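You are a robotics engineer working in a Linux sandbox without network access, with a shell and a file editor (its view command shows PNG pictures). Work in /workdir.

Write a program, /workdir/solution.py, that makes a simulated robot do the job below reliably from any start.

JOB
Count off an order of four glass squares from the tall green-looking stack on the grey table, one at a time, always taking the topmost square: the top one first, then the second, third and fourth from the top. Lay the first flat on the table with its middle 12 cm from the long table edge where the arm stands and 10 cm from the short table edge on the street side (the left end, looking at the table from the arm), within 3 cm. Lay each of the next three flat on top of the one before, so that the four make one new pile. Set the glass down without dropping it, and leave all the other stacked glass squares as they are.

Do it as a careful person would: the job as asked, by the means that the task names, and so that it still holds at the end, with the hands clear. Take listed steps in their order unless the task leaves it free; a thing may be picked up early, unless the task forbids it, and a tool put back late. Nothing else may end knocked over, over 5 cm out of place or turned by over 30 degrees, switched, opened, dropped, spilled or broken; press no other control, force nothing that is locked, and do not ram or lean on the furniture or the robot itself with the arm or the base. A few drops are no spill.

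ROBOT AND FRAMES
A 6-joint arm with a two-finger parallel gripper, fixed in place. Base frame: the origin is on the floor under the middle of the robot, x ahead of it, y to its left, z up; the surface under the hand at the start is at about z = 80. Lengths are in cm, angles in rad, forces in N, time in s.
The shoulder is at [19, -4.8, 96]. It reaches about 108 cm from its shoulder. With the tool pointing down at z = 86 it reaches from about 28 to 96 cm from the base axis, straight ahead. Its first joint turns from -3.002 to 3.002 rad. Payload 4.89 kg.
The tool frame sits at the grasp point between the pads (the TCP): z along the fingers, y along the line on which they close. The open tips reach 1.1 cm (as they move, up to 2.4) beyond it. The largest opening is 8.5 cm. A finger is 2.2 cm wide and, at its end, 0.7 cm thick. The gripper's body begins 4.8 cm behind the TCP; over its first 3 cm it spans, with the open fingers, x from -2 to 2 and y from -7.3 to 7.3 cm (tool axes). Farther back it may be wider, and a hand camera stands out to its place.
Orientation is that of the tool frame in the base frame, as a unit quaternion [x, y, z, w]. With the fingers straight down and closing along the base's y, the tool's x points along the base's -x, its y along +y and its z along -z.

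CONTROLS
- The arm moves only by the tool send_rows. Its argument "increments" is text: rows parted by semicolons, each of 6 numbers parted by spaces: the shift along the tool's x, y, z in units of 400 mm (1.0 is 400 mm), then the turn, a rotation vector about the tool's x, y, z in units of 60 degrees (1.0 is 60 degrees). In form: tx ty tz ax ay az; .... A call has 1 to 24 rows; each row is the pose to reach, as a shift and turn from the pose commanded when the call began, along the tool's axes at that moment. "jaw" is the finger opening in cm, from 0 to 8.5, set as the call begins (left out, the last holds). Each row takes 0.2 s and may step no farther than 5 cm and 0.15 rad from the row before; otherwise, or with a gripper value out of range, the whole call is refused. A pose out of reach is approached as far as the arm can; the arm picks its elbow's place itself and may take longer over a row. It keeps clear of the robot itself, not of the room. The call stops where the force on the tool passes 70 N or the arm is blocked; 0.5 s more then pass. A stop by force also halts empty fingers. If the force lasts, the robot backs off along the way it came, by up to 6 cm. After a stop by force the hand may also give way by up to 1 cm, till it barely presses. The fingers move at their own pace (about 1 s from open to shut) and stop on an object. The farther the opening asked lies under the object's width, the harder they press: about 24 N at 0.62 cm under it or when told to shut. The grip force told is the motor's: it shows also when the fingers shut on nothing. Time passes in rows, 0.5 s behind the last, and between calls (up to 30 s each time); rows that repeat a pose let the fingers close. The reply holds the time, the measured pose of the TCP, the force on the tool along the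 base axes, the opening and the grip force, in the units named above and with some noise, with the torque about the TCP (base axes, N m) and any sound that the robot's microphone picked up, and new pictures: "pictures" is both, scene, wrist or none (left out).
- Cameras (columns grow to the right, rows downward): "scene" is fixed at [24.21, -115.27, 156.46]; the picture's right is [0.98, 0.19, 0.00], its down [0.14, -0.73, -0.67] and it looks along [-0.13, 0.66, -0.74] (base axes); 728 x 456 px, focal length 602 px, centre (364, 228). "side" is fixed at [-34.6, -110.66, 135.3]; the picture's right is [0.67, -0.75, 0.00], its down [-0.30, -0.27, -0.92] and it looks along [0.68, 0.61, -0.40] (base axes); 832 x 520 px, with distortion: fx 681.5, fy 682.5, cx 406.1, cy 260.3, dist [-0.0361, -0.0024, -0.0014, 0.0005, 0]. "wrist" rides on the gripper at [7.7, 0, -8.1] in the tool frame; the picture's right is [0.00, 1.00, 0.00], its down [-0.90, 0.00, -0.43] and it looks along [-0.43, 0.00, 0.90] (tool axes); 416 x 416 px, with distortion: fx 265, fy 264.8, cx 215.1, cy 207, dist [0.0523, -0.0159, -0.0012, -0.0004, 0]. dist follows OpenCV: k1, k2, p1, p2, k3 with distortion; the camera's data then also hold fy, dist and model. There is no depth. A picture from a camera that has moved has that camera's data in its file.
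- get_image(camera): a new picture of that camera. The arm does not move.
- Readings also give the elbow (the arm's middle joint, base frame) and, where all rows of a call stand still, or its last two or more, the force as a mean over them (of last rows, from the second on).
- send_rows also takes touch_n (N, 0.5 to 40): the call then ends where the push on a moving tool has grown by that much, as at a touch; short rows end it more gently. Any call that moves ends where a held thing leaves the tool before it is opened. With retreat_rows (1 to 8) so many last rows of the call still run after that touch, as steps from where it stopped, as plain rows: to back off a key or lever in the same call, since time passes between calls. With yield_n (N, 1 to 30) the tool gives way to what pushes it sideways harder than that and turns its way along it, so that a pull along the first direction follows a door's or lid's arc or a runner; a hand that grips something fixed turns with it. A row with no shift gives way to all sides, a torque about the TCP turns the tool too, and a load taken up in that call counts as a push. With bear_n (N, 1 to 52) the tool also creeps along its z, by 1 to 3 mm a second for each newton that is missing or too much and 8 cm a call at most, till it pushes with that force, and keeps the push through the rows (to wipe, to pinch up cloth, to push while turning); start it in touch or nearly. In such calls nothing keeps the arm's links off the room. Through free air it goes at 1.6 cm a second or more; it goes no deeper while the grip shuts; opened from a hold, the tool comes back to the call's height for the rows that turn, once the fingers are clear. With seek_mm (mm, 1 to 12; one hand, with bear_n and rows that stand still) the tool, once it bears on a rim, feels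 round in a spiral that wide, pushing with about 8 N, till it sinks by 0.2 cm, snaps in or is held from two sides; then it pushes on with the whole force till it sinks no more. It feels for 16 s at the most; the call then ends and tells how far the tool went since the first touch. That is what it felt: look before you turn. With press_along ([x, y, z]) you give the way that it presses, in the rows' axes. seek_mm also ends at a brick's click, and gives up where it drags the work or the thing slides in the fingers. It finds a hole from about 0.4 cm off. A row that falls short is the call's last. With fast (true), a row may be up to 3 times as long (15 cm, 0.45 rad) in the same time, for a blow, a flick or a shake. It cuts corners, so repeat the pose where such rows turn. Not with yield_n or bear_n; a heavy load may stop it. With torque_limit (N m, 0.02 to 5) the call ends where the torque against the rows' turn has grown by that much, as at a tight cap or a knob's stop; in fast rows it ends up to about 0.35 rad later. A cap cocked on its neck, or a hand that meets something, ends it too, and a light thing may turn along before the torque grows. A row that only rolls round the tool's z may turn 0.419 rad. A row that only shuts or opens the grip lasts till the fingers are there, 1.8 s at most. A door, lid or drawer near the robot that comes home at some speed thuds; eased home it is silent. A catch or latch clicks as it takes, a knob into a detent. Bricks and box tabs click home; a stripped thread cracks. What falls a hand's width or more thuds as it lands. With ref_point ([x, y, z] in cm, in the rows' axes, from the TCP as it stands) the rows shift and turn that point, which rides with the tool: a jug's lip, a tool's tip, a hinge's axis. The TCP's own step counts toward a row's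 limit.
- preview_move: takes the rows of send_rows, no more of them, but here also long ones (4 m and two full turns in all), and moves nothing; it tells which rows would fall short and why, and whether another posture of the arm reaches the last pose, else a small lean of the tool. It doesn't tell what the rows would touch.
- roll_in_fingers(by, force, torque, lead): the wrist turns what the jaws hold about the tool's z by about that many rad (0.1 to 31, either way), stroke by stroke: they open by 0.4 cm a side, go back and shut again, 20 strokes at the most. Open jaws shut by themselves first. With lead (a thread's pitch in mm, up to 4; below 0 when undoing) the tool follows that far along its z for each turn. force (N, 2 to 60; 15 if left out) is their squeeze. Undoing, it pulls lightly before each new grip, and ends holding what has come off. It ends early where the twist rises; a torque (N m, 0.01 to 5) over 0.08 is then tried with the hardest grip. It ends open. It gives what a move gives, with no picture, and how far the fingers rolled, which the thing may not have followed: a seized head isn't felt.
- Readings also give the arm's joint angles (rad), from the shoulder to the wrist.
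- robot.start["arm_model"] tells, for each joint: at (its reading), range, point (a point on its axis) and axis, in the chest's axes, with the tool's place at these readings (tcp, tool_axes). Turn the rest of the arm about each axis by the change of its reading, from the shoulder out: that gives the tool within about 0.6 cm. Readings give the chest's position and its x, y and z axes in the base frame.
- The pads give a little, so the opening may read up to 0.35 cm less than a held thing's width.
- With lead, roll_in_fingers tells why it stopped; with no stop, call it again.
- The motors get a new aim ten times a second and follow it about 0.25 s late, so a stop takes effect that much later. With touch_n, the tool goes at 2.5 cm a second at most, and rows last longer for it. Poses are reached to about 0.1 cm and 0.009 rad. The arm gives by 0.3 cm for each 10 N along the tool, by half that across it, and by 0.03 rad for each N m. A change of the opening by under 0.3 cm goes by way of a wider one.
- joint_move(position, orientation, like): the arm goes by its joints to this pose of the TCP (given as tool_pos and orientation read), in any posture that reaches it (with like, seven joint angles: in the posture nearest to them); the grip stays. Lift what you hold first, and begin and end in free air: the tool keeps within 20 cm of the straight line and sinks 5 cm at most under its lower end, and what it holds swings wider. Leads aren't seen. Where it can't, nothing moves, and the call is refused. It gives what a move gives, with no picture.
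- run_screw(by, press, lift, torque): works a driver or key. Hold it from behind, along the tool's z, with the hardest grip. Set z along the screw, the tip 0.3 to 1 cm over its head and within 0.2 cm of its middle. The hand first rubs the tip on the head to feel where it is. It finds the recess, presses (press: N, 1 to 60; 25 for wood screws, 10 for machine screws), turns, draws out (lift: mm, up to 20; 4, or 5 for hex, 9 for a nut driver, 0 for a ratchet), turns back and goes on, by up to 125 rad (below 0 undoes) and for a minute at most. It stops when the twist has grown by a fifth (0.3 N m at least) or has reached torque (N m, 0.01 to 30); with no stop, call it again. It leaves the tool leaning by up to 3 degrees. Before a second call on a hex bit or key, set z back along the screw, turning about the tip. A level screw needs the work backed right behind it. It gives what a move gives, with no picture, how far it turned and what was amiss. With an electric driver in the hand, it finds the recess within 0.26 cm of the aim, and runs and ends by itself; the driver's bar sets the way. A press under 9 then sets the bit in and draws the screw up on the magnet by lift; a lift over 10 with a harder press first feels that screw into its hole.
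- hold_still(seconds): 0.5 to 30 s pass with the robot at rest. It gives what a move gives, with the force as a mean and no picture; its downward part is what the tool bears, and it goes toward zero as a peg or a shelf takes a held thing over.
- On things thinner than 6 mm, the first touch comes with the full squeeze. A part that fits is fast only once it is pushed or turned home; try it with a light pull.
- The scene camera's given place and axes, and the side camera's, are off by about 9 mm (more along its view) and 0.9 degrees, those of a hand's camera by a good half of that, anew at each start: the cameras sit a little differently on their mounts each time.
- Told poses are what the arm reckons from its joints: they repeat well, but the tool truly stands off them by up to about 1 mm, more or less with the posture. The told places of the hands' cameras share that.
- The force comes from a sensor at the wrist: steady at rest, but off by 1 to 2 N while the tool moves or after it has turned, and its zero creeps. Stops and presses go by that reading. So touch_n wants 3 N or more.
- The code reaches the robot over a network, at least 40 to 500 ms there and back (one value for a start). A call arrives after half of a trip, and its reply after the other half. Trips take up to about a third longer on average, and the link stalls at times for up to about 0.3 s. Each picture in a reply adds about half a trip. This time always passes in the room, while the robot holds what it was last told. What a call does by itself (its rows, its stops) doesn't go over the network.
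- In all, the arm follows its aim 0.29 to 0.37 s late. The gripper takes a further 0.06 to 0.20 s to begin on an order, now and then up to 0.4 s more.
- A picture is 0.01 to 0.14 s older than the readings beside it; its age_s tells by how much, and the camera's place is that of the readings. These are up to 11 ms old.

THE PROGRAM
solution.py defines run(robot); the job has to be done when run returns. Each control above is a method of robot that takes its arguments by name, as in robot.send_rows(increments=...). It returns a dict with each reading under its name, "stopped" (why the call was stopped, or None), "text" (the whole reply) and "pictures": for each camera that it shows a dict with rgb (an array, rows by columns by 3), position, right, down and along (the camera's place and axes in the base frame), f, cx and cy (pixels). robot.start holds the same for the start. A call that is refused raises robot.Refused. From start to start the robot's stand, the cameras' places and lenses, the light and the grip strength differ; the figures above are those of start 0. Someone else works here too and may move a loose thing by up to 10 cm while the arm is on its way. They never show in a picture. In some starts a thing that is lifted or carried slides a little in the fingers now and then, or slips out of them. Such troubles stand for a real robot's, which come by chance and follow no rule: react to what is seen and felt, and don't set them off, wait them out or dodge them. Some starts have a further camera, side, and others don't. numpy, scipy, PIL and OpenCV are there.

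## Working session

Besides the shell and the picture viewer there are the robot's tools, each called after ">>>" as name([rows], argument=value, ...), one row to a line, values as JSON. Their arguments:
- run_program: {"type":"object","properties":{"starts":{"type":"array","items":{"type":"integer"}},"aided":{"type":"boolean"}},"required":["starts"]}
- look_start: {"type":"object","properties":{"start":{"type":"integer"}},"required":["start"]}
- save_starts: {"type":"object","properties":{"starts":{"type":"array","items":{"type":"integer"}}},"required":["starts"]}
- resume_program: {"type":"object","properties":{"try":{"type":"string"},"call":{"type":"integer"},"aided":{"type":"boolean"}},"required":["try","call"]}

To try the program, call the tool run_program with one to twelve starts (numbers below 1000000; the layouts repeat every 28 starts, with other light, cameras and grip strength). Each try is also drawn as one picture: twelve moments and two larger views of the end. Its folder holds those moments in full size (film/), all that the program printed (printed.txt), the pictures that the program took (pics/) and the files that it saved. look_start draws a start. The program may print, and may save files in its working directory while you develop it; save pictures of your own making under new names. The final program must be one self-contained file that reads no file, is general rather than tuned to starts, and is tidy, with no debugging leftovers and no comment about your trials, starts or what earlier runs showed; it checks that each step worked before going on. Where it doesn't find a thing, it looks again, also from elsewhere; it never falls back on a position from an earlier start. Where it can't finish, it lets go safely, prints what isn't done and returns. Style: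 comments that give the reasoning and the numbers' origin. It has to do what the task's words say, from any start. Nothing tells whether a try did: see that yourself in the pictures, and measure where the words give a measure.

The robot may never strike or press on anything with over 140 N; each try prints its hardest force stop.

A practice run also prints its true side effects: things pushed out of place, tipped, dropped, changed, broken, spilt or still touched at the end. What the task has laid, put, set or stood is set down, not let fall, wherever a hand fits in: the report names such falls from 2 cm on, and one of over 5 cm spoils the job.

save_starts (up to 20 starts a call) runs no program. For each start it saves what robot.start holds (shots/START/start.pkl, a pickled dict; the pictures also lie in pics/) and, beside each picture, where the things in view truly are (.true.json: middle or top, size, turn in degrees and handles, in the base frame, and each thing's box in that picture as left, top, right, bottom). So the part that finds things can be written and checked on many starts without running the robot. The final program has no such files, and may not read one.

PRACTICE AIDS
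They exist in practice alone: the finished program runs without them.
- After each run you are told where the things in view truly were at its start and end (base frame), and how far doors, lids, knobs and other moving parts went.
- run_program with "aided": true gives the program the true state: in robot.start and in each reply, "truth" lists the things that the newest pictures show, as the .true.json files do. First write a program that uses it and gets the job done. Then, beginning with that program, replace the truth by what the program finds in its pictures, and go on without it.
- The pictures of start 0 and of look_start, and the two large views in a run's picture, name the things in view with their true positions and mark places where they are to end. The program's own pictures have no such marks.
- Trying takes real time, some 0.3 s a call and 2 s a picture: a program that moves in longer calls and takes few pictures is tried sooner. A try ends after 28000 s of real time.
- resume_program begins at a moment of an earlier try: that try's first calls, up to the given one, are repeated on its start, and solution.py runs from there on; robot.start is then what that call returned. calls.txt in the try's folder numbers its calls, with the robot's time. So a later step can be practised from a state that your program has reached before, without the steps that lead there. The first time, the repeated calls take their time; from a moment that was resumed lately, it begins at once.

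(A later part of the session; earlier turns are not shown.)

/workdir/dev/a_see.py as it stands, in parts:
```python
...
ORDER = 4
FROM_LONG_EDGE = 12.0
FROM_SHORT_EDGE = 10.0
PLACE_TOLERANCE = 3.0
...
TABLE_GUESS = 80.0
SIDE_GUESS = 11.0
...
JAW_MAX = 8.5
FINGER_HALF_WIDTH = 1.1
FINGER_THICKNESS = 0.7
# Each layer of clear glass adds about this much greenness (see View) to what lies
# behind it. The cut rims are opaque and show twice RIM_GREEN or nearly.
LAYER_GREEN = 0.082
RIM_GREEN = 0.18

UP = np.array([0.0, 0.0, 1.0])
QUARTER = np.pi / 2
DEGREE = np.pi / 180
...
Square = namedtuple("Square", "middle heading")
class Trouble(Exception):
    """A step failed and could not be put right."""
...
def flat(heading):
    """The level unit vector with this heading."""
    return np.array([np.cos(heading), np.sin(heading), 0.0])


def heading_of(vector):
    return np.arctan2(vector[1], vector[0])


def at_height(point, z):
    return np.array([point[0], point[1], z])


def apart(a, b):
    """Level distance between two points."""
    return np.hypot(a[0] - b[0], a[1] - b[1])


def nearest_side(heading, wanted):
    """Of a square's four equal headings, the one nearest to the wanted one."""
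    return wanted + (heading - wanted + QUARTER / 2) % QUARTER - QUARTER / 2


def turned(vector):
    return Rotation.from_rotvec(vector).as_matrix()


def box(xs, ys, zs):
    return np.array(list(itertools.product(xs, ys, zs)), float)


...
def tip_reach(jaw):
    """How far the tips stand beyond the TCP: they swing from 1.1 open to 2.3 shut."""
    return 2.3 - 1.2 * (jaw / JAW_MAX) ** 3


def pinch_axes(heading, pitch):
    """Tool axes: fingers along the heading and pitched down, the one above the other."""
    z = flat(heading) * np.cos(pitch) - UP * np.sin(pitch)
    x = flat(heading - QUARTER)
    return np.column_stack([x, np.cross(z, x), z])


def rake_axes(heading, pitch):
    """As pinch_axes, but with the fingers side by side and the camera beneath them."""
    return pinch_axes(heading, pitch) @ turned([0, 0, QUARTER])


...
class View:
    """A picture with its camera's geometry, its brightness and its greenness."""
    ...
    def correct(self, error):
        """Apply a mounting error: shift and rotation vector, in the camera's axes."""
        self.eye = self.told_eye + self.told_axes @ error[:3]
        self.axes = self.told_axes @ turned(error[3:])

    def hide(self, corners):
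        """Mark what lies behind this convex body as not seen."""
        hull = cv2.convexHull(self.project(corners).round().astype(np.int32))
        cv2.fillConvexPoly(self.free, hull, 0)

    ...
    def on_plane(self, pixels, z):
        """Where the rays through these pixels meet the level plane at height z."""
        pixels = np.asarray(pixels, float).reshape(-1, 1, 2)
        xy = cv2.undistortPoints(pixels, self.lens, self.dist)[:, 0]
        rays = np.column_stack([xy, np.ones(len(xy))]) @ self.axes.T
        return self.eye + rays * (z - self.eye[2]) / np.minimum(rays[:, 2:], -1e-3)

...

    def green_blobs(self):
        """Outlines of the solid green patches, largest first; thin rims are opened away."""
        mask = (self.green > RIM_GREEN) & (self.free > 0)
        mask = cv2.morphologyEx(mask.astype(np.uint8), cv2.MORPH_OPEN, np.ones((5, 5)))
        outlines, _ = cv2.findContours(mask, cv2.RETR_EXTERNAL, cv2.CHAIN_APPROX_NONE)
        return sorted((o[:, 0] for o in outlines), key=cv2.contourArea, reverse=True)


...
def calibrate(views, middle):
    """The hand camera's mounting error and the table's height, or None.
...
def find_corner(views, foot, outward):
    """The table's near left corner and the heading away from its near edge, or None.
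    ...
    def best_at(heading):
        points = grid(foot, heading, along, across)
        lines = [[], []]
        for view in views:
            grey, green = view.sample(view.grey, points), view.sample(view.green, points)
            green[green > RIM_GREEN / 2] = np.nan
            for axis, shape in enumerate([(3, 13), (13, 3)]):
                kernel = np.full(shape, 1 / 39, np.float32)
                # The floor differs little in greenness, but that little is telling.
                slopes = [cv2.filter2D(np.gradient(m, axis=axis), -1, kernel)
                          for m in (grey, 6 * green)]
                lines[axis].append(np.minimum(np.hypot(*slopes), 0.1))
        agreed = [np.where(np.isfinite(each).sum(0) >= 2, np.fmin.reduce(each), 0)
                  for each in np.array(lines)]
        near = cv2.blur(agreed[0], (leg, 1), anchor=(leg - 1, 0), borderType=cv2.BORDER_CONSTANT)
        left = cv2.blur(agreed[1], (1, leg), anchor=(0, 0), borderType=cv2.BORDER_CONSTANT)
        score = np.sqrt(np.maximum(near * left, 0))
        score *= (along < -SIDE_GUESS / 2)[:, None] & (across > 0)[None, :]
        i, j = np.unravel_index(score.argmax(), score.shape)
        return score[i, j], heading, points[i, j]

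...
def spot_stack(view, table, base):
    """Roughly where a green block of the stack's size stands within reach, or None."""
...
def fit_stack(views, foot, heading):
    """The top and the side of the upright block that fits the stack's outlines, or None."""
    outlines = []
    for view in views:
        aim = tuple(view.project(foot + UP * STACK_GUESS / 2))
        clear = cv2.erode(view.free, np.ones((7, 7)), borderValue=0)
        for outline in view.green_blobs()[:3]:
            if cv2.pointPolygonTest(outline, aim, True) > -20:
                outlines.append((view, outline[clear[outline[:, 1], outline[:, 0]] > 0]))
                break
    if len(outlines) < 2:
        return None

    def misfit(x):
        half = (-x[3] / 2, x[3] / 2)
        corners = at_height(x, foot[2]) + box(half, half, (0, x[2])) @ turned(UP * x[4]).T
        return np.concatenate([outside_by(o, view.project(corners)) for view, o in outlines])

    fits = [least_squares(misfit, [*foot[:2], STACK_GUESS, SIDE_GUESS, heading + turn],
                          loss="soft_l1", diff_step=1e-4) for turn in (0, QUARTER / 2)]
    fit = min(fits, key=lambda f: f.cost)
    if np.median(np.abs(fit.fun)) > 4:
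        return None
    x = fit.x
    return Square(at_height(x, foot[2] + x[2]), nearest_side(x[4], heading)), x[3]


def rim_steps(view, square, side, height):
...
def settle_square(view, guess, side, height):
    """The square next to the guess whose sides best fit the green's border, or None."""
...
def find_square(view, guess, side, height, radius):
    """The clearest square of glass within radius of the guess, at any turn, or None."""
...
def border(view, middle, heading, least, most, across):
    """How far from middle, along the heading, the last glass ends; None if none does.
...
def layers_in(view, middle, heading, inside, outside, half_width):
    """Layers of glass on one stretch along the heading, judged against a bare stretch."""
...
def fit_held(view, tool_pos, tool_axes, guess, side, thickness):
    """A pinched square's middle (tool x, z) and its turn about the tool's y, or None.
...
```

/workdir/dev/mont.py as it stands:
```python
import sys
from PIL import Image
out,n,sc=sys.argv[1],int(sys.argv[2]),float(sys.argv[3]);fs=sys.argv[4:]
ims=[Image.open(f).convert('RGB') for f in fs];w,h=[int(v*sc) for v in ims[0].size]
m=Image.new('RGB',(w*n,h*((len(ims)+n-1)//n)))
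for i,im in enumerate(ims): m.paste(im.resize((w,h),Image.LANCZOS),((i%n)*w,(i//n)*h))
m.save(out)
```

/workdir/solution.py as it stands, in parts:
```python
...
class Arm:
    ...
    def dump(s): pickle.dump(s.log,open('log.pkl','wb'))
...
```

```bash
cd /workdir; cat > dev/b_arm.py <<'E'


# ---------------------------------------------------------------- moving

class Arm:
    """Straight moves to poses in the base frame, touches, and looks with the hand camera."""

    def __init__(self, robot):
        self.robot = robot
        self.note(robot.start)
        self.pivot = np.add(robot.start["chest position"], robot.start["arm_model"]["point"][0])
        camera = View(robot.start["pictures"]["wrist"])
        self.camera_pos = self.axes.T @ (camera.eye - self.pos)
        self.camera_axes = self.axes.T @ camera.axes
        self.mount_error = np.zeros(6)

    def note(self, reply):
        self.reply = reply
        self.pos = np.array(reply["tool_pos"], float)
        self.axes = Rotation.from_quat(reply["orientation"]).as_matrix()
        self.width = reply["grip_width"]
        self.stopped = reply["stopped"]
        self.fell_short = "out of reach" in reply["text"]

    def holding(self):
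        """The motor's force shows on empty fingers too, so the gap has to be there as well."""
        return self.width > 0.2 and self.reply["finger_force"] > 8

    def rows(self, poses):
        """Poses as send_rows wants them: in the tool's axes, in units of 40 cm and 60 degrees."""
        rows = [np.r_[self.axes.T @ (pos - self.pos) / 40,
                      Rotation.from_matrix(self.axes.T @ axes).as_rotvec() / (60 * DEGREE)]
                for pos, axes in poses]
        return "; ".join(" ".join(f"{value:.6f}" for value in row) for row in rows)

    def follow(self, poses, pictures=None, **options):
        """Run through the poses, one a row; tell whether the last was reached."""
        for first in range(0, len(poses), 24):
            if pictures and first + 24 >= len(poses):
                options["pictures"] = pictures
            self.note(self.robot.send_rows(increments=self.rows(poses[first:first + 24]),
                                           **options))
            options.pop("jaw", None)
            if self.stopped or self.fell_short:
                return False
        return True

    def move(self, pos, axes=None, step=3.0, turn=0.13, rest=0, **options):
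        """Go straight, by at most step and turn a row, then stand for rest rows."""
        axes = self.axes if axes is None else axes
        shift = pos - self.pos
        spin = Rotation.from_matrix(axes @ self.axes.T).as_rotvec()
        count = int(np.ceil(max(np.linalg.norm(shift) / step, np.linalg.norm(spin) / turn, 1)))
        shares = np.r_[np.arange(1, count + 1) / count, np.ones(rest)]
        return self.follow([(self.pos + shift * s, turned(spin * s) @ self.axes) for s in shares],
                           **options)

    def go(self, pos, axes=None, **options):
        """A move that has to arrive."""
        if not self.move(pos, axes, **options):
            raise Trouble(f"a move ended early ({self.stopped or 'out of reach'})")

    def can_reach(self, pos, axes):
        reply = self.robot.preview_move(increments=self.rows([(pos, axes)]))
        return "would fall short" not in reply

    def swing_toward(self, point):
        """Turn the first joint alone: drawn in while aside, the arm would meet its own post."""
        angle = heading_of(point - self.pivot) - heading_of(self.pos - self.pivot)
        count = int(abs(angle) * max(apart(self.pos, self.pivot), 40) / 4) + 1
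        turns = [turned(UP * angle * (i + 1) / count) for i in range(count)]
        self.follow([(self.pivot + t @ (self.pos - self.pivot), t @ self.axes) for t in turns])

    def feel_down(self, depth):
        """Sink until something is touched; tell whether it was.

        A stop comes 0.3 s late, so at 3 mm a second the push stays near the 3 N asked.
        """
        self.move(self.pos - UP * depth, step=0.06, touch_n=3)
        return bool(self.stopped)

    def touch_height(self, spot, axes, tip, doubt):
        """The height of the surface near the spot, felt with this tool point; or None.

        The force reading wanders, so a height counts only when two touches agree.
        """
        self.go(spot + UP * doubt - axes @ tip, axes, step=1.0, touch_n=6)
        last = None
        for _ in range(4):
            if not self.feel_down((self.pos + self.axes @ tip)[2] - spot[2] + doubt):
                return None
            height = (self.pos + self.axes @ tip)[2]
            self.go(self.pos + UP * 0.45, axes)
            if last is not None and abs(height - last) < 0.12:
                return (height + last) / 2
            last = height
        return None

    def view(self):
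        """What the hand camera shows now, with the fingers and the hand masked out."""
        pictures = self.reply.get("pictures") or self.robot.get_image(camera="wrist")["pictures"]
        view = View(pictures["wrist"])
        view.correct(self.mount_error)
        inner, end = self.width / 2 - 0.5, tip_reach(self.width) + 0.5
        parts = [box((-2, 2.6), (-8, 8), (-7, -4.8))]
        for sign in (1, -1):
            parts.append(box((-1.2, 1.5), (sign * inner, sign * (inner + 2.3)), (-4, end)))
            parts.append(box((-2, 2), (sign * inner, sign * 8), (-6, -2.5)))
        for part in parts:
            view.hide(self.pos + part @ self.axes.T)
        return view

    def look(self, eye, at, fingers):
        """A view from eye toward a point, with the fingers on the side of that heading."""
        along = (at - eye) / np.linalg.norm(at - eye)
        right = np.cross(flat(fingers), along)
        right /= np.linalg.norm(right)
        axes = np.column_stack([right, np.cross(along, right), along]) @ self.camera_axes.T
        axes = Rotation.from_matrix(axes).as_matrix()
        # The picture is older than the readings, so the arm first comes to rest. A view
        # from short of the place is still a good view.
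        self.move(eye - axes @ self.camera_pos, axes, step=4.0, rest=2, jaw=JAW_MAX,
                  pictures="wrist")
        if self.stopped:
            raise Trouble(f"the hand met something on its way ({self.stopped})")
        return self.view()
E
cat > dev/c_job.py <<'E'


# ---------------------------------------------------------------- the job

# Drawing out. Two fingertips well apart keep the square from turning. The hand is as
# steep as the arm's reach allows, since slanting fingers also press the glass down.
RAKE_JAW = 5.0
RAKE_PITCH = 65 * DEGREE
RAKE_EDGE = np.array([FINGER_HALF_WIDTH, 0, tip_reach(RAKE_JAW)])
RAKE_DEPTH = 0.28  # a good half of the 0.5 cm rim, so the next square is missed
OVERHANG = 3.2  # room for the bite, and 2 cm short of where the square would tip

# Pinching. The slight pitch keeps the arm's wrist, which hangs 15 cm low, off the table.
PINCH_JAW = 4.0
PINCH_PITCH = 5 * DEGREE
TIP_GAP = 0.8  # left between the lower fingertip and the uneven side of the stack

# Laying. The flattest pitch is taken at which the wrist clears the robot's stand. On a
# finger at RAMP_PITCH the glass neither clings to the pad nor runs off by itself.
LAY_PITCHES = np.array([28, 33, 38, 42]) * DEGREE
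RAMP_PITCH = 42 * DEGREE
CLEARANCE = 0.15  # under a fingertip that skims a surface; poses are good to 0.1 cm


class Job:
    """What is known of the table, the stack and the new pile, and the steps of the work."""

    def __init__(self, robot):
        self.robot = robot
        self.arm = Arm(robot)
        self.table = TABLE_GUESS
        self.side = SIDE_GUESS
        self.thickness = None
        self.away = None  # heading across the table, away from the arm
        self.corner = None
        self.goal = None
        self.stack = None
        self.pile = None
        self.laid = 0

    def work(self):
        self.survey()
        while self.laid < ORDER:
            grip = self.take_top()
            self.carry_and_lay(grip)
            self.check_pile(self.laid + 1)
            self.laid += 1
        self.arm.go(self.arm.pos + UP * 15)

    # ---- finding things

    def places_to_search(self):
        """Where the fixed cameras show the stack; after that, all round the arm."""
        for name, picture in self.robot.start["pictures"].items():
            foot = None if name == "wrist" else spot_stack(View(picture), self.table,
                                                           self.arm.pivot)
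            if foot is not None:
                yield foot
        scene = View(self.robot.start["pictures"]["scene"])
        watched = heading_of(scene.on_plane(scene.lens[:2, 2], self.table)[0] - self.arm.pivot)
        for turn in np.array([0, -25, 25, -50, 50]) * DEGREE:
            yield at_height(self.arm.pivot + 80 * flat(watched + turn), self.table)

    def survey(self):
        """Calibrate the hand camera, and measure the table's corner and the stack."""
        arm = self.arm
        for place in self.places_to_search():
            outward = heading_of(place - arm.pivot)
            arm.swing_toward(place)
            above = place - 18 * flat(outward)
            view = arm.look(above + UP * 44, above + 6 * flat(outward), outward + 125 * DEGREE)
            foot = spot_stack(view, self.table, arm.pivot)
            if foot is not None and self.measure_round(foot, view):
                break
        else:
            raise Trouble("the stack and the table's corner were not found")
        self.goal = (self.corner + FROM_LONG_EDGE * flat(self.away)
                     - FROM_SHORT_EDGE * flat(self.away + QUARTER))
        # The fingertips will skim the table, which takes its height by touch.
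        axes, tip = pinch_axes(self.away, QUARTER), RAKE_EDGE * UP
        arm.go(self.goal + UP * 4 - axes @ tip, axes, jaw=RAKE_JAW)
        height = arm.touch_height(self.goal, axes, tip, doubt=0.8)
        if height is None:
            raise Trouble("the table was not felt where it was seen")
        self.table = self.goal[2] = self.corner[2] = height

    def measure_round(self, foot, first_view):
        """Look over the table between the stack and the arm; tell whether all was found."""
        arm = self.arm
        outward = heading_of(foot - arm.pivot)
        frame = turned(UP * outward)
        # Eye and aim as (outward, left, up) from the stack's foot, and the fingers' side.
        # Calibration needs views that differ in roll, in slant and in height.
        plan = [((-32, -8, 46), (-28, 4, 0), 80),
                ((-40, 18, 42), (-26, 8, 0), 10),
                ((-32, -16, 30), (-22, 6, 0), 75),
                ((-26, 6, 26), (-26, 6, 0), 90)]
        views = [first_view] + [
            arm.look(foot + frame @ eye, foot + frame @ aim, outward + fingers * DEGREE)
            for eye, aim, fingers in plan]
        calibration = calibrate(views, foot - 18 * flat(outward))
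        if calibration is None:
            return False
        arm.mount_error, self.table = calibration
        foot = at_height(foot, self.table)
        corner = find_corner(views, foot, outward)
        stack = corner and fit_stack(views, foot, corner[1])
        if not stack:
            return False
        (self.corner, self.away), (self.stack, self.side) = corner, stack
        return True

    def look_at_stack(self):
        """The topmost square, how far it overhangs, and how many layers overhang."""
        for height in (20, 20, 30, 20):
            # Straight down, the glass mirrors no daylight. From a little to the left, the
            # table's edge shows well clear of the stack's.
            over = self.stack.middle - 1.5 * flat(self.away) + 2 * flat(self.away + QUARTER)
            view = self.arm.look(over + UP * height, over, self.away + 145 * DEGREE)
            body = find_square(view, self.stack, self.side, 0, radius=12)
            if body is None:
                continue
            moved = apart(body.middle, self.stack.middle)
            self.stack = Square(body.middle, nearest_side(body.heading, self.away))
            top = self.measure_top(view) if moved < 2 else None
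            if top:
                return top
        raise Trouble("the top of the stack was not made out")

    def measure_top(self, view):
        middle, heading = self.stack
        half = self.side / 2
        left, right = (border(view, middle, heading + np.pi, half - 1, half + 6, stretch)
                       for stretch in ((-4, -2), (2, 4)))
        if left is None or right is None:
            return None
        reach = (left + right) / 2
        rim = middle - reach * flat(heading)
        heading += np.arctan2(left - right, 6)
        left, right = (border(view, rim + 1.2 * flat(heading), heading + turn,
                              half - 1.5, half + 1.5, (-0.6, 0.6)) for turn in (QUARTER, -QUARTER))
        if left is None or right is None or abs(left + right - self.side) > 1:
            return None
        blur = 0.06  # a border is seen about this far outside the glass
        self.side = left + right - 2 * blur
        top = Square(rim + (self.side / 2 + blur) * flat(heading)
                     + (left - right) / 2 * flat(heading + QUARTER), heading)
        return top, reach - self.side / 2, layers_in(view, rim, heading, (0.5, 2), (-2, -0.5), 3)

    # ---- taking the topmost square

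    def take_top(self):
        """Draw out, pinch and lift the topmost square; return how it sits in the hand."""
        depth = RAKE_DEPTH
        for _ in range(7):
            top, overhang, layers = self.look_at_stack()
            if overhang < OVERHANG - 0.7:
                self.draw_out(top, OVERHANG - overhang, depth)
            elif layers > 1.6:
                self.push_back(top)
                depth -= 0.08
            else:
                grip = self.pinch(top, min(overhang, OVERHANG) - TIP_GAP)
                if grip is not None:
                    return grip
        raise Trouble("the topmost square could not be taken by itself")

    def draw_out(self, top, distance, depth):
        """Hook the far rim of the topmost square and slide it toward the arm."""
        arm = self.arm
        ahead = flat(self.stack.heading)
        axes = rake_axes(self.stack.heading, RAKE_PITCH)
        offset = axes @ RAKE_EDGE
        rim = top.middle + self.side / 2 * ahead
        # The stack may lean, so its height is felt close to the rim.
        spot = rim - 2.5 * ahead
        arm.go(spot + UP * 7 - offset, axes, jaw=RAKE_JAW)
        arm.go(spot + UP * 2.5 - offset, axes)
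        height = arm.touch_height(spot, axes, RAKE_EDGE, doubt=0.6 if self.laid else 1.2)
        if height is None:
            raise Trouble("the top of the stack was not felt where it was seen")
        self.stack = Square(at_height(self.stack.middle, height), self.stack.heading)
        behind = at_height(rim + 0.9 * ahead, height - depth) - offset
        arm.go(behind + UP * (depth + 0.6), axes, step=1.0)
        arm.go(behind, axes, step=0.15, touch_n=4)
        if abs(arm.pos[2] - behind[2]) > 0.05:
            arm.go(behind, axes)
        # The squares below creep for as long as they are dragged at, so the stroke is
        # brisk (5 cm a second, from which glass stops within 1 mm), and it rises a hair.
        arm.go(behind - (distance + 0.8) * ahead + UP * 0.05, axes, step=1.05)
        arm.go(arm.pos + UP * 7, axes, step=2.0)

    def push_back(self, top):
        """Push whatever overhangs flush with the stack again."""
        arm = self.arm
        ahead = flat(self.stack.heading)
        axes = pinch_axes(self.stack.heading, PINCH_PITCH)
        # The shut tips are 1.2 cm high together: they meet the upper two or three rims.
        offset = axes @ [0, 0, tip_reach(0)] + self.side / 2 * ahead + UP * 0.5
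        self.come_before(top.middle - offset, self.stack.heading, jaw=0)
        arm.move(self.stack.middle - offset, axes, step=0.5, touch_n=5)
        self.back_away(self.stack.heading)

    def come_before(self, pos, heading, jaw):
        """Come down in front of the stack, 4 cm short of this pinching position."""
        self.arm.go(pos - 7 * flat(heading) + UP * 6, pinch_axes(heading, 25 * DEGREE), jaw=jaw)
        self.arm.go(pos - 4 * flat(heading), pinch_axes(heading, PINCH_PITCH), step=2.0)

    def back_away(self, heading):
        arm = self.arm
        arm.go(arm.pos - 5 * flat(heading), step=1.0)
        arm.go(arm.pos - 2 * flat(heading) + UP * 10, pinch_axes(heading, 25 * DEGREE))

    def pinch(self, top, bite):
        """Pinch the overhanging rim and lift the square clear; return its grip, or None."""
        arm = self.arm
        axes = pinch_axes(top.heading, PINCH_PITCH)
        grip = np.array([0, tip_reach(0) - bite + self.side / 2, 0])
        # The fingers aim at the far edge, so that shutting only tilts the square up on it.
        far_edge = top.middle + self.side / 2 * flat(top.heading) - UP * 0.1
        pos = far_edge - axes[:, 2] * (grip[1] + self.side / 2)
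        self.come_before(pos, top.heading, PINCH_JAW)
        if arm.move(pos, axes, step=0.4, touch_n=4):
            arm.go(pos, axes, rest=3, jaw=0)
            # One square is 0.5 cm thick.
            if arm.holding() and arm.width < 0.75:
                self.thickness = arm.width + 0.02  # the pads give by that much
                arm.go(pos + UP * 2.5, axes, step=0.8)
                return grip
            arm.move(pos, axes, rest=3, jaw=PINCH_JAW)
        self.back_away(top.heading)
        return None

    # ---- laying it down

    def holding_pose(self, grip, bed, pitch, above):
        """The tool pose that has the held square's far edge this high above the bed's."""
        glass = pinch_axes(bed.heading, pitch)
        axes = glass @ turned([0, -grip[2], 0])
        # The edge lands a little inside, and slides about as far on as it is let down.
        far_edge = bed.middle + (self.side / 2 - 0.25) * flat(bed.heading) + UP * above
        middle = far_edge - glass @ [0, self.thickness / 2, self.side / 2]
        return middle - axes @ [grip[0], 0, grip[1]], axes

    def lay_pitch(self, grip, bed):
        for pitch in LAY_PITCHES:
            if self.arm.can_reach(*self.holding_pose(grip, bed, pitch, above=-1)):
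                return pitch
        raise Trouble("the pile's place is out of the arm's reach")

    def carry_and_lay(self, grip):
        """Bring the held square over the pile, see that both are as thought, and lay it."""
        arm = self.arm
        arm.go(arm.pos - 12 * flat(self.stack.heading), step=1.5)
        for _ in range(3):
            bed = self.pile or Square(self.goal, self.away)
            pitch = self.lay_pitch(grip, bed)
            # From 3.5 cm up, one picture shows the held square and the pile side by side.
            arm.go(*self.holding_pose(grip, bed, pitch, above=3.5), step=1.5, rest=1,
                   pictures="wrist")
            view = arm.view()
            seen = fit_held(view, arm.pos, arm.axes, grip, self.side, self.thickness)
            # Under 0.6 cm, the pinch itself tells the grip better than the picture does.
            if seen is not None and np.linalg.norm((seen - grip) * [1, 1, self.side / 2]) > 0.6:
                grip = seen
            if not self.pile or self.pile_in_place(view):
                self.lay(grip, bed, pitch)
                return
            arm.go(*self.holding_pose(grip, bed, 60 * DEGREE, above=14), step=1.5, rest=1,
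                   pictures="wrist")
            self.pile = self.find_pile(arm.view(), self.laid) or self.pile
        raise Trouble("the new pile was not found again")

    def pile_in_place(self, view):
        pile = settle_square(view, self.pile, self.side, self.laid * self.thickness)
        return pile is not None and apart(pile.middle, self.pile.middle) < 0.8

    def lay(self, grip, bed, pitch):
        """Set the far edge on the bed, then let the near edge down along the lower finger."""
        arm = self.arm
        ahead = flat(bed.heading)
        arm.go(*self.holding_pose(grip, bed, pitch, above=0.8), step=0.7)
        landed = self.holding_pose(grip, bed, pitch, above=0)[0][2]
        for _ in range(2):
            if not arm.feel_down(arm.pos[2] - landed + 1) or not arm.holding():
                raise Trouble("the held square was not felt to land")
            if arm.pos[2] < landed + 0.4:
                break
        # The hand rises as the jaws part, so that the lower finger sinks only a little.
        arm.move(arm.pos - arm.axes[:, 1] * 1.2, step=0.4, jaw=PINCH_JAW)

        # The fingertip now goes down to the bed, keeping its place under the glass.
        unturn = turned([0, -grip[2], 0])
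        aside, _, forward = unturn @ [-grip[0], 0, tip_reach(PINCH_JAW) - grip[1]]
        under = forward + self.side / 2
        tip_height = (CLEARANCE + FINGER_THICKNESS * np.cos(RAMP_PITCH)
                      + FINGER_HALF_WIDTH * abs(np.sin(grip[2])) * np.sin(RAMP_PITCH))
        span = np.sqrt(self.side ** 2 - (tip_height + under * np.sin(RAMP_PITCH)) ** 2)
        ramp = pinch_axes(bed.heading, RAMP_PITCH)
        tip = (bed.middle + (self.side / 2 - 0.25 - span + under * np.cos(RAMP_PITCH)) * ahead
               + aside * ramp[:, 0] + UP * tip_height)
        axes = ramp @ unturn
        pos = tip - axes @ [0, PINCH_JAW / 2, tip_reach(PINCH_JAW)]
        arm.go(pos, axes, step=0.2, turn=0.04)
        arm.go(pos - (under + 1) * ahead, axes, step=0.15)
        arm.go(arm.pos - ahead + UP * 7, axes, step=2.0)

    # ---- checking the pile

    def find_pile(self, view, count):
        known = self.pile or Square(self.goal, self.away)
        height = count * self.thickness
        pile = find_square(view, Square(at_height(known.middle, self.table + height), self.away),
                           self.side, height, radius=13)
        return pile and Square(pile.middle, nearest_side(pile.heading, self.away))

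    def look_at_pile(self, count):
        """A view from straight above the pile, whose place is noted anew."""
        for height in (23, 23, 36, 23):
            over = at_height(self.pile.middle if self.pile else self.goal, self.table)
            view = self.arm.look(over + UP * height, over, self.away + QUARTER)
            pile = self.find_pile(view, count)
            if pile:
                self.pile = pile
                if apart(pile.middle, over) < 3:
                    return view
        raise Trouble("the laid glass was not seen")

    def check_pile(self, count):
        """See that count squares lie flush on one another at the goal; nudge them if not."""
        for nudges_left in range(5, -1, -1):
            view = self.look_at_pile(count)
            middle, heading = self.pile
            home = middle if apart(middle, self.goal) < PLACE_TOLERANCE / 2 else self.goal
            sides = heading + QUARTER * np.arange(4)
            ends = [border(view, middle, h, self.side / 2 - 1, self.room_beside(middle, h),
                           (-2, 2)) or self.side / 2 for h in sides]
            proud = [end - self.side / 2 + (middle - home) @ flat(h) for end, h in zip(ends, sides)]
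            worst = int(np.argmax(proud))
            if proud[worst] < 0.9:
                break
            if not nudges_left:
                raise Trouble("the pile could not be squared up at its place")
            self.shove(middle + ends[worst] * flat(sides[worst]), sides[worst] + np.pi,
                       proud[worst])
        # The lowest square lies hard on the table and tints it only half as much.
        layers = layers_in(view, middle, heading, (-3, 3), (7.5, 9.5), 3) + 0.5
        if abs(layers - count) > 0.6:
            raise Trouble(f"the pile shows {layers:.1f} layers of glass instead of {count}")

    def room_beside(self, middle, heading):
        """How far out to search for glass: a side's length, but not up to the table's edges."""
        steps = np.arange(self.side / 2, self.side, 0.2)
        offsets = middle + steps[:, None] * flat(heading) - self.corner
        inside = (offsets @ flat(self.away) > 1) & (offsets @ flat(self.away - QUARTER) > 1)
        return steps[inside].max(initial=steps[0])

    def shove(self, rim, heading, distance):
        """Push glass on the table along the heading, from this point of its rim."""
        arm = self.arm
        # Either narrow side of the fingers may push: take the roll that suits the wrist.
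        roll = self.away - QUARTER / 2
        roll += (heading + np.pi - roll) % np.pi - QUARTER
        axes = pinch_axes(roll, QUARTER)
        touching = at_height(rim - FINGER_HALF_WIDTH * flat(heading),
                             self.table + CLEARANCE + RAKE_EDGE[2])
        behind = touching - 1.2 * flat(heading)
        arm.go(behind + UP * 8, axes, jaw=RAKE_JAW)
        if arm.move(behind, axes, step=0.3, touch_n=4):
            arm.move(touching + distance * flat(heading), axes, step=0.4, touch_n=15)
            arm.go(arm.pos - 0.6 * flat(heading), axes)
        arm.go(arm.pos + UP * 8, axes)

    # ---- giving up

    def let_go(self):
        """Lay down what is still held, on the bare table beside the goal, and lift the hand."""
        arm = self.arm
        arm.move(at_height(arm.pos, max(arm.pos[2], self.table + 25)), step=1.0, touch_n=5)


def run(robot):
    job = Job(robot)
    try:
        job.work()
    except (Trouble, robot.Refused) as trouble:
        print(f"Not done: only {job.laid} of {ORDER} squares are laid and checked; {trouble}.")
        try:
            job.let_go()
        except (Trouble, robot.Refused) as further:
            print(f"The hand could not be cleared either; {further}.")
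    else:
        print(f"{ORDER} squares lie in one pile, "
              f"{apart(job.pile.middle, job.goal):.1f} cm from the place asked.")
E
cat > dev/z_log.py <<'E'


# ---- development trace (not part of the final file)
import pickle as _pk
_run=run
def run(robot):
    np.set_printoptions(precision=2,suppress=True,linewidth=200,legacy='1.25')
    log=[robot.start];out=open('trace.txt','w')
    class W:
        def __getattr__(s,n):
            f=getattr(robot,n)
            if n in('start','Refused'): return f
            def g(**k):
                r=f(**k);log.append(r)
                if 'tool_pos' in r: print('   #%d'%(len(log)-1),r['time_s'],r['tool_pos'],'F',r['contact_force'],'w',r['grip_width'],{a:b for a,b in k.items() if a!='increments'},(r['stopped'] or '')[:70],'SHORT' if 'out of reach' in r['text'] else '',[l for l in r['text'].split('\n') if 'sound' in l or 'hear' in l or 'thud' in l] or '',file=out)
                else: print('   #%d'%(len(log)-1),n,r['text'][:150],file=out)
                return r
            return g
    def show(v):
        if isinstance(v,(float,np.floating)): return '%.2f'%v
        if isinstance(v,tuple): return '('+', '.join(map(show,v))+')'
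        return '' if isinstance(v,(View,Job,Arm,list)) or np.ndim(v)>1 else str(v)
    def wrap(f,n):
        def g(*a,**k):
            r=f(*a,**k);print(n,show(a),'->',show(r),file=out,flush=True);return r
        return g
    for n in 'calibrate find_corner fit_stack fit_held layers_in settle_square'.split(): globals()[n]=wrap(globals()[n],n)
    for n in 'look_at_stack draw_out push_back pinch lay_pitch lay shove check_pile pile_in_place'.split(): setattr(Job,n,wrap(getattr(Job,n),n))
    Arm.touch_height=wrap(Arm.touch_height,'touch_height')
    try: _run(W())
    finally: _pk.dump(log,open('log.pkl','wb'));out.close()
E
cat dev/a_see.py dev/b_arm.py dev/c_job.py dev/z_log.py > solution.py; python3 -c "import solution"
```

```text
(no output)
```

>>> run_program(starts=[5,11,13])

```text
start 5: the program ran to its end; ended at 100 s after 31 calls; force stops 0; side effects: none; picture: runs/006_start5/film.png
truly, at the start (base frame, cm): top square of the stack middle [21.5, -82.5, 97.3], turned -179.0 degrees; cutting table street corner top [21.0, -56.0, 80.0], turned 180.0 degrees; stacked glass square middle [21.5, -82.7, 96.8], turned -180.0 degrees; stacked glass square middle [21.6, -82.4, 96.3], turned -180.0 degrees; stacked glass square middle [21.6, -82.4, 95.8], turned 180.0 degrees; fourth square of the single glass strip middle [-45.2, -77.9, 80.2], turned 179.0 degrees; third square of the single glass strip middle [-45.1, -67.0, 80.2], turned 179.0 degrees; fifth square of the single glass strip middle [-45.4, -88.8, 80.2], turned 179.0 degrees; second square of the single glass strip middle [-44.9, -56.1, 80.2], turned 179.0 degrees
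truly, at the end (base frame, cm): top square of the stack middle [21.5, -82.5, 97.3], turned -179.0 degrees; cutting table street corner top [21.0, -56.0, 80.0], turned 180.0 degrees; stacked glass square middle [21.5, -82.7, 96.8], turned -180.0 degrees; stacked glass square middle [21.6, -82.4, 96.3], turned -180.0 degrees; stacked glass square middle [21.6, -82.4, 95.8], turned 180.0 degrees; stacked glass square middle [21.4, -82.4, 95.3], turned -179.0 degrees; stacked glass square middle [21.5, -82.4, 94.8], turned -179.0 degrees; stacked glass square middle [21.5, -82.2, 93.8], turned -179.0 degrees; stacked glass square middle [21.5, -82.4, 94.3], turned -179.0 degrees; stacked glass square middle [21.5, -82.3, 93.3], turned -179.0 degrees; stacked glass square middle [21.5, -82.2, 92.3], turned -179.0 degrees; tenth square from the top of the stack middle [21.5, -82.4, 92.8], turned -179.0 degrees; stacked glass square middle [21.5, -82.1, 91.9], turned -178.0 degrees; stacked glass square middle [21.6, -82.2, 91.4], turned 180.0 degrees; stacked glass square middle [21.6, -82.0, 90.4], turned -179.0 degrees; stacked glass square middle [21.4, -82.2, 90.9], turned -180.0 degrees
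Not done: only 0 of 4 squares are laid and checked; the stack and the table's corner were not found.

start 11: the program crashed; ended at 77 s after 25 calls; force stops 0; side effects: none; picture: runs/006_start11/film.png
truly, at the start (base frame, cm): top square of the stack middle [26.5, -87.5, 97.3], turned -179.0 degrees; cutting table street corner top [26.0, -61.0, 80.0], turned 180.0 degrees; stacked glass square middle [26.5, -87.7, 96.8], turned -180.0 degrees; stacked glass square middle [26.6, -87.4, 96.3], turned -180.0 degrees; stacked glass square middle [26.6, -87.4, 95.8], turned 180.0 degrees; third square of the single glass strip middle [-40.1, -72.0, 80.2], turned 179.0 degrees; fourth square of the single glass strip middle [-40.2, -82.9, 80.2], turned 179.0 degrees; second square of the single glass strip middle [-39.9, -61.1, 80.2], turned 179.0 degrees; fifth square of the single glass strip middle [-40.4, -93.8, 80.2], turned 179.0 degrees; first square of the single glass strip middle [-39.8, -50.2, 80.2], turned 179.0 degrees
truly, at the end (base frame, cm): top square of the stack middle [26.5, -87.5, 97.3], turned -179.0 degrees; cutting table street corner top [26.0, -61.0, 80.0], turned 180.0 degrees; stacked glass square middle [26.5, -87.7, 96.8], turned -180.0 degrees; stacked glass square middle [26.6, -87.4, 96.3], turned -180.0 degrees; stacked glass square middle [26.6, -87.4, 95.8], turned 180.0 degrees; stacked glass square middle [26.4, -87.4, 95.3], turned -179.0 degrees; stacked glass square middle [26.5, -87.4, 94.8], turned -179.0 degrees; stacked glass square middle [26.5, -87.4, 94.3], turned -179.0 degrees; stacked glass square middle [26.5, -87.2, 93.8], turned -179.0 degrees; stacked glass square middle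 [26.5, -87.3, 93.3], turned -179.0 degrees; tenth square from the top of the stack middle [26.5, -87.4, 92.8], turned -179.0 degrees; stacked glass square middle [26.4, -87.2, 92.3], turned -179.0 degrees; stacked glass square middle [26.5, -87.2, 91.9], turned -178.0 degrees; stacked glass square middle [26.6, -87.2, 91.4], turned 180.0 degrees; stacked glass square middle [26.4, -87.2, 90.9], turned -180.0 degrees; stacked glass square middle [26.6, -87.0, 90.4], turned -179.0 degrees
Traceback (most recent call last):
  File "solution.py", line 971, in run
    try: _run(W())
         ~~~~^^^^^
  File "solution.py", line 932, in run
    job.work()
    ~~~~~~~~^^
  File "solution.py", line 591, in work
    grip = self.take_top()
  File "solution.py", line 703, in take_top
    top, overhang, layers = self.look_at_stack()
                            ~~~~~~~~~~~~~~~~~~^^
  File "solution.py", line 966, in g
    r=f(*a,**k);print(n,show(a),'->',show(r),file=out,flush=True);return r
  File "solution.py", line 667, in look_at_stack
    body = find_square(view, self.stack, self.side, 0, radius=12)
  File "solution.py", line 351, in find_square
    rise = cv2.blur(np.nan_to_num(np.gradient(green, axis=axis)), line)
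cv2.error: OpenCV(4.12.0) /io/opencv/modules/imgproc/src/filter.dispatch.cpp:145: error: (-215:Assertion failed) 0 <= anchor.x && anchor.x < ksize.width && 0 <= anchor.y && anchor.y < ksize.height in function 'init'

start 13: the program ran to its end; ended at 81 s after 27 calls; force stops 0; side effects: none; picture: runs/006_start13/film.png
truly, at the start (base frame, cm): top square of the stack middle [26.6, -77.5, 97.3], turned -179.0 degrees; cutting table street corner top [26.0, -51.0, 80.0], turned 180.0 degrees; stacked glass square middle [26.5, -77.7, 96.8], turned -180.0 degrees; stacked glass square middle [26.7, -77.4, 96.3], turned -180.0 degrees; stacked glass square middle [26.6, -77.4, 95.8], turned 180.0 degrees
truly, at the end (base frame, cm): top square of the stack middle [26.6, -77.5, 97.3], turned -179.0 degrees; cutting table street corner top [26.0, -51.0, 80.0], turned 180.0 degrees; stacked glass square middle [26.5, -77.7, 96.8], turned -180.0 degrees; stacked glass square middle [26.7, -77.4, 96.3], turned -180.0 degrees; stacked glass square middle [26.6, -77.4, 95.8], turned 180.0 degrees
Not done: only 0 of 4 squares are laid and checked; the stack and the table's corner were not found.
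```

```bash
cd /workdir; wc -l solution.py; for s in 5 11 13; do echo S$s; head -8 runs/006_start$s/trace.txt | cut -c1-170| sed -E 's/ F \[.*\}//'; done; cd runs/006_start11/pics; python3 /workdir/dev/mont.py /workdir/m.png 5 .75 $(ls *wrist.png | sed -n 2,6p)
```

```text
972 solution.py
S5
   #1 3.3 [18.21, -78.63, 113.08]   
   #2 5.6 [18.46, -62.5, 113.24]   
   #3 8.4 [14.83, -55.57, 116.6]   
   #4 11.8 [32.44, -49.07, 113.01]   
   #5 15.3 [10.11, -58.34, 103.79]   
   #6 17.9 [27.09, -57.95, 95.39]   
calibrate (, [ 19.28 -67.5   80.  ]) -> ([-0.59  0.09  0.52  0.    0.    0.  ], 80.03)
find_corner (, [ 22.75 -85.17  80.03], -1.38) -> ([ 33.52 -40.05  80.03], -1.56)
S11
   #1 3.8 [24.79, -77.58, 113.13]   
   #2 6.1 [25.06, -67.29, 113.28]   
   #3 8.9 [18.41, -60.53, 116.73]   
   #4 12.2 [35.98, -53.31, 113.14]   
   #5 15.6 [13.73, -63.42, 103.9]   
   #6 18.1 [30.74, -62.17, 95.46]   
calibrate (, [ 23.46 -72.26  80.  ]) -> ([ 0.19 -0.24 -1.44 -0.    0.    0.  ], 80.03)
find_corner (, [ 27.69 -89.76  80.03], -1.33) -> ([ 38.62 -44.99  80.03], -1.57)
S13
   #1 2.9 [18.79, -49.06, 120.15]   
   #2 6.8 [24.42, -59.33, 113.18]   
   #3 9.4 [17.4, -51.56, 116.65]   
   #4 12.5 [34.54, -43.84, 112.95]   
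   #5 15.7 [12.81, -54.47, 103.78]   
   #6 18.0 [29.7, -52.93, 95.39]   
calibrate (, [ 22.62 -63.11  80.  ]) -> ([ 0.12  0.18  0.25 -0.01 -0.01 -0.  ], 79.99)
find_corner (, [ 27.21 -80.52  79.99], -1.31) -> ([ 38.2  -34.76  79.99], -1.55)
```

View /workdir/m.png

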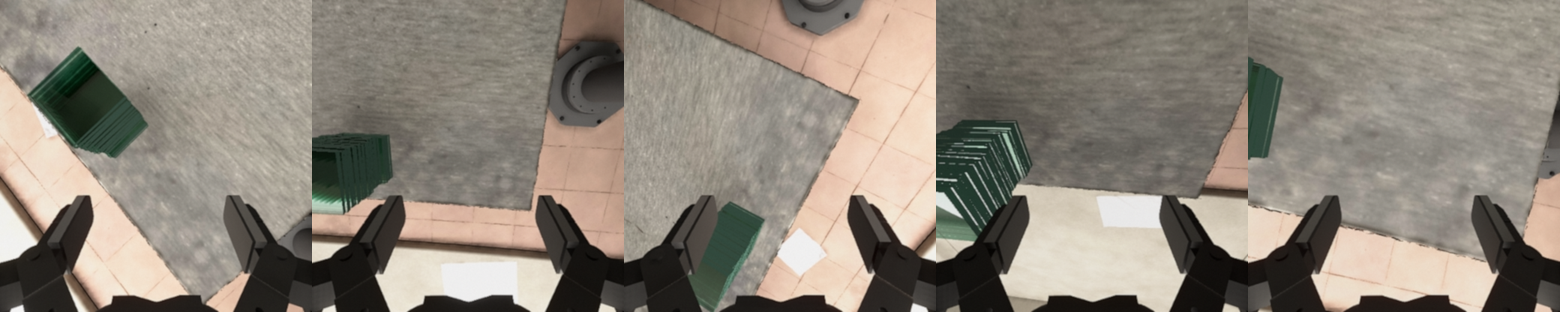

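```bash
cd /workdir; cat > dev/off.py <<'E'
import sys,pickle,time,json,glob
exec(''.join(open(f'/workdir/dev/{n}.py').read() for n in('a_see','b_arm','c_job')))
np.set_printoptions(precision=2,suppress=True,linewidth=220,legacy='1.25')
class Fake:
    def __init__(s,L): s.start=L[0]
def load(d):
    L=pickle.load(open(f'/workdir/runs/{d}/log.pkl','rb'));a=Arm(Fake(L))
    def view(i,e=None):
        a.note(L[i])
        if e is not None:a.mount_error=e
        return a.view()
    return L,a,view,[i for i,r in enumerate(L) if i and r.get('pictures')]
E
cat > dev/t6.py <<'E'
from off import *
rows=[]
for s in(5,11,13):
    L,a,view,I=load(f'006_start{s}');V=[view(i) for i in I[:5]]
    f=spot_stack(V[0],80,a.pivot);out=heading_of(f-a.pivot);e,z=calibrate(V,f-18*flat(out));f[2]=z
    print(s,fit_stack(V,f,-1.57),fit_stack(V[:3],f,-1.57))
    ims=[]
    for v in V:
        im=np.repeat(np.clip(v.green*500+40,0,255)[...,None],3,2).astype(np.uint8)
        cv2.drawContours(im,v.green_blobs(),-1,(0,0,255),1);ims.append(im)
    rows.append(np.hstack(ims))
cv2.imwrite('m.png',cv2.resize(np.vstack(rows[:2]),None,fx=.7,fy=.7,interpolation=cv2.INTER_AREA))
E
python3 dev/t6.py
```

```text
5 None (Square(middle=array([ 21.45, -82.12,  97.92]), heading=-1.5200629861591162), 10.33477967158438)
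11 None (Square(middle=array([ 26.53, -86.97,  98.31]), heading=-1.510591972785728), 10.08488823314359)
13 None (Square(middle=array([ 26.45, -76.87,  98.32]), heading=-1.517081364096539), 10.125987355317433)
```

View /workdir/m.png

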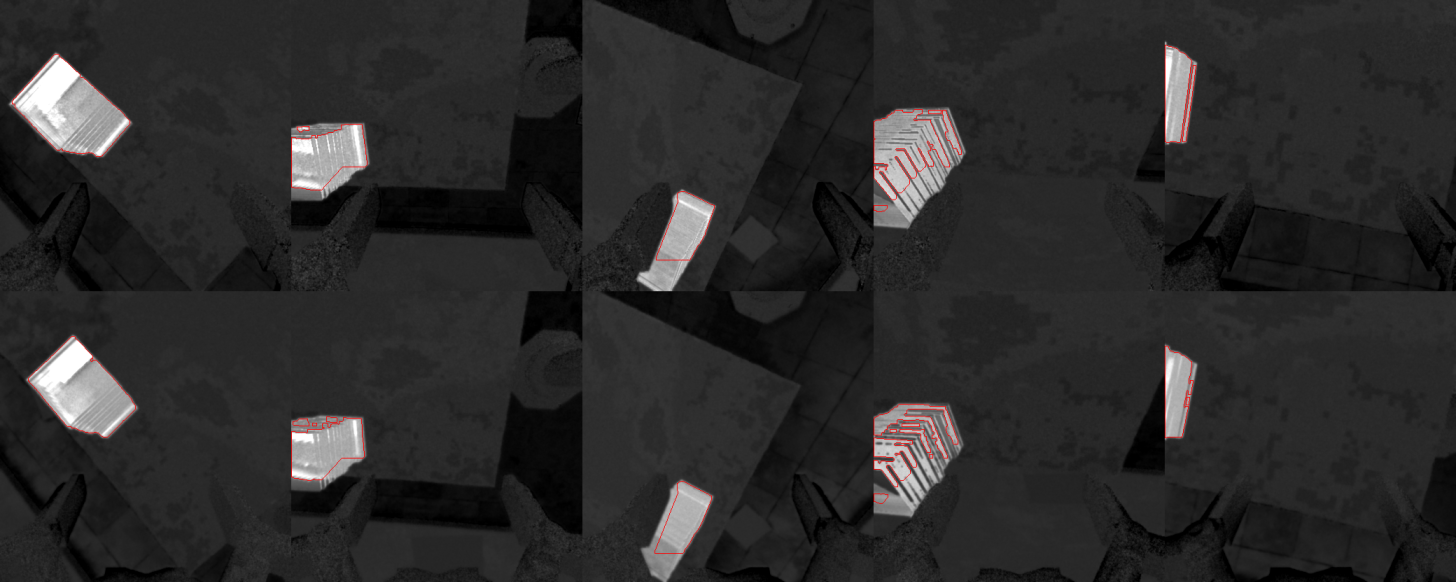

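```bash
cd /workdir; python3 - <<'E'
s=open('dev/a_see.py').read()
a=s.index("    def green_blobs");b=s.index("        outlines, _ = cv2.findContours(mask, cv2.RETR_EXTERNAL, cv2.CHAIN_APPROX_NONE)\n        return sorted")
s=s[:a]+'''    def green_blobs(self):
        """Outlines of the solid green patches, largest first."""
        mask = ((self.green > RIM_GREEN) & (self.free > 0)).astype(np.uint8)
        # Specks of grain go, the glints between rims are bridged, then lone rims go.
        for operation, size in ((cv2.MORPH_OPEN, 3), (cv2.MORPH_CLOSE, 9), (cv2.MORPH_OPEN, 7)):
            mask = cv2.morphologyEx(mask, operation, np.ones((size, size)))
'''+s[b:]
s=s.replace("""behind it. The cut rims are opaque and show twice RIM_GREEN or nearly.""","behind it. The cut rims are opaque: 0.15 in shade, over 0.3 in the light.").replace("RIM_GREEN = 0.18","RIM_GREEN = 0.1").replace("green > RIM_GREEN / 2","green > RIM_GREEN")
s=s.replace("""    if np.median(np.abs(fit.fun)) > 4:
        return None
    x = fit.x
""","""    x = fit.x
    if np.median(np.abs(fit.fun)) > 4 or not JAW_MAX < x[3] < 1.5 * SIDE_GUESS:
        return None
""")
open('dev/a_see.py','w').write(s)
s=open('dev/c_job.py').read()
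a=s.index("        stack = corner and fit_stack");b=s.index("    def look_at_stack")
s=s[:a]+'''        # The two low views show too little of the stack. Its top comes out best with a
        # view from above added.
        stack = corner and fit_stack(views[:3], foot, corner[1])
        if stack:
            (self.corner, self.away), (self.stack, _) = corner, stack
            stack = fit_stack(views[:3] + [self.view_of_stack(20)], foot, self.away)
        if stack:
            self.stack, self.side = stack
        return bool(stack)

    def view_of_stack(self, height):
        """Straight down, where the glass mirrors no daylight.

        From a little to the left, the table's edge shows well clear of the stack's.
        """
        over = self.stack.middle - 1.5 * flat(self.away) + 2 * flat(self.away + QUARTER)
        arm = self.arm
        if arm.pos[2] < over[2] + 6:
            arm.go(at_height(arm.pos, over[2] + 9), step=4.0)
        return arm.look(over + UP * height, over, self.away + 145 * DEGREE)

'''+s[b:]
a=s.index("            # Straight down, the glass mirrors no daylight.");b=s.index("            body = find_square")
s=s[:a]+"            view = self.view_of_stack(height)\n"+s[b:]
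open('dev/c_job.py','w').write(s)
E
python3 dev/t6.py; python3 dev/t3.py | grep -v "^  top"; cat dev/a_see.py dev/b_arm.py dev/c_job.py dev/z_log.py > solution.py
```

```text
5 (Square(middle=array([ 21.46, -81.95,  97.86]), heading=-1.533568763766965), 10.635718248209812) (Square(middle=array([ 21.39, -81.93,  98.11]), heading=-1.5385536702796043), 10.578975895709714)
11 (Square(middle=array([ 26.54, -87.28,  97.45]), heading=-1.5364854143693394), 10.72439525352472) (Square(middle=array([ 26.45, -87.  ,  98.11]), heading=-1.538162716597493), 10.58545737509293)
13 (Square(middle=array([ 26.58, -77.12,  96.93]), heading=-1.543634573548924), 10.893588727086723) (Square(middle=array([ 26.43, -76.93,  98.08]), heading=-1.537675345933576), 10.617095799057944)
3/2 1/1 2/1 2/1 4/3 3/1 3/0 2/1 2/2 1/1 3/1 2/0 2/3 1/2 2/1 1/1 2/4 3/1 3/3 1/2 2/5 2/2 3/2 2/2 3/0 2/1 0/2 3/2 2/3 1/4 2/1 5/3 1/2 3/2 1/0 1/1 2/2 4/3 1/2 1/1
1 spot [ -1.14  -1.6  -17.37] corner [-0.46 -0.16 -0.07] -90.2 stack [-0.07  0.08 -0.46] -89.0 10.99 t 3.6
3 spot [ -0.02  -2.24 -17.18] corner [-0.4  -0.25  0.12] -90.0 stack [ 0.04  0.09 -0.25] -88.8 10.89 t 3.3
4 spot [ -0.    -1.88 -17.26] corner [-0.18  0.06  0.04] -90.3 stack [ 0.02  0.1  -0.5 ] -89.0 11.03 t 3.5
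8 spot [ -0.01  -1.99 -17.21] corner [-0.46  0.24  0.09] -89.0 stack [ 0.02  0.1  -0.3 ] -88.8 11.03 t 3.5
```

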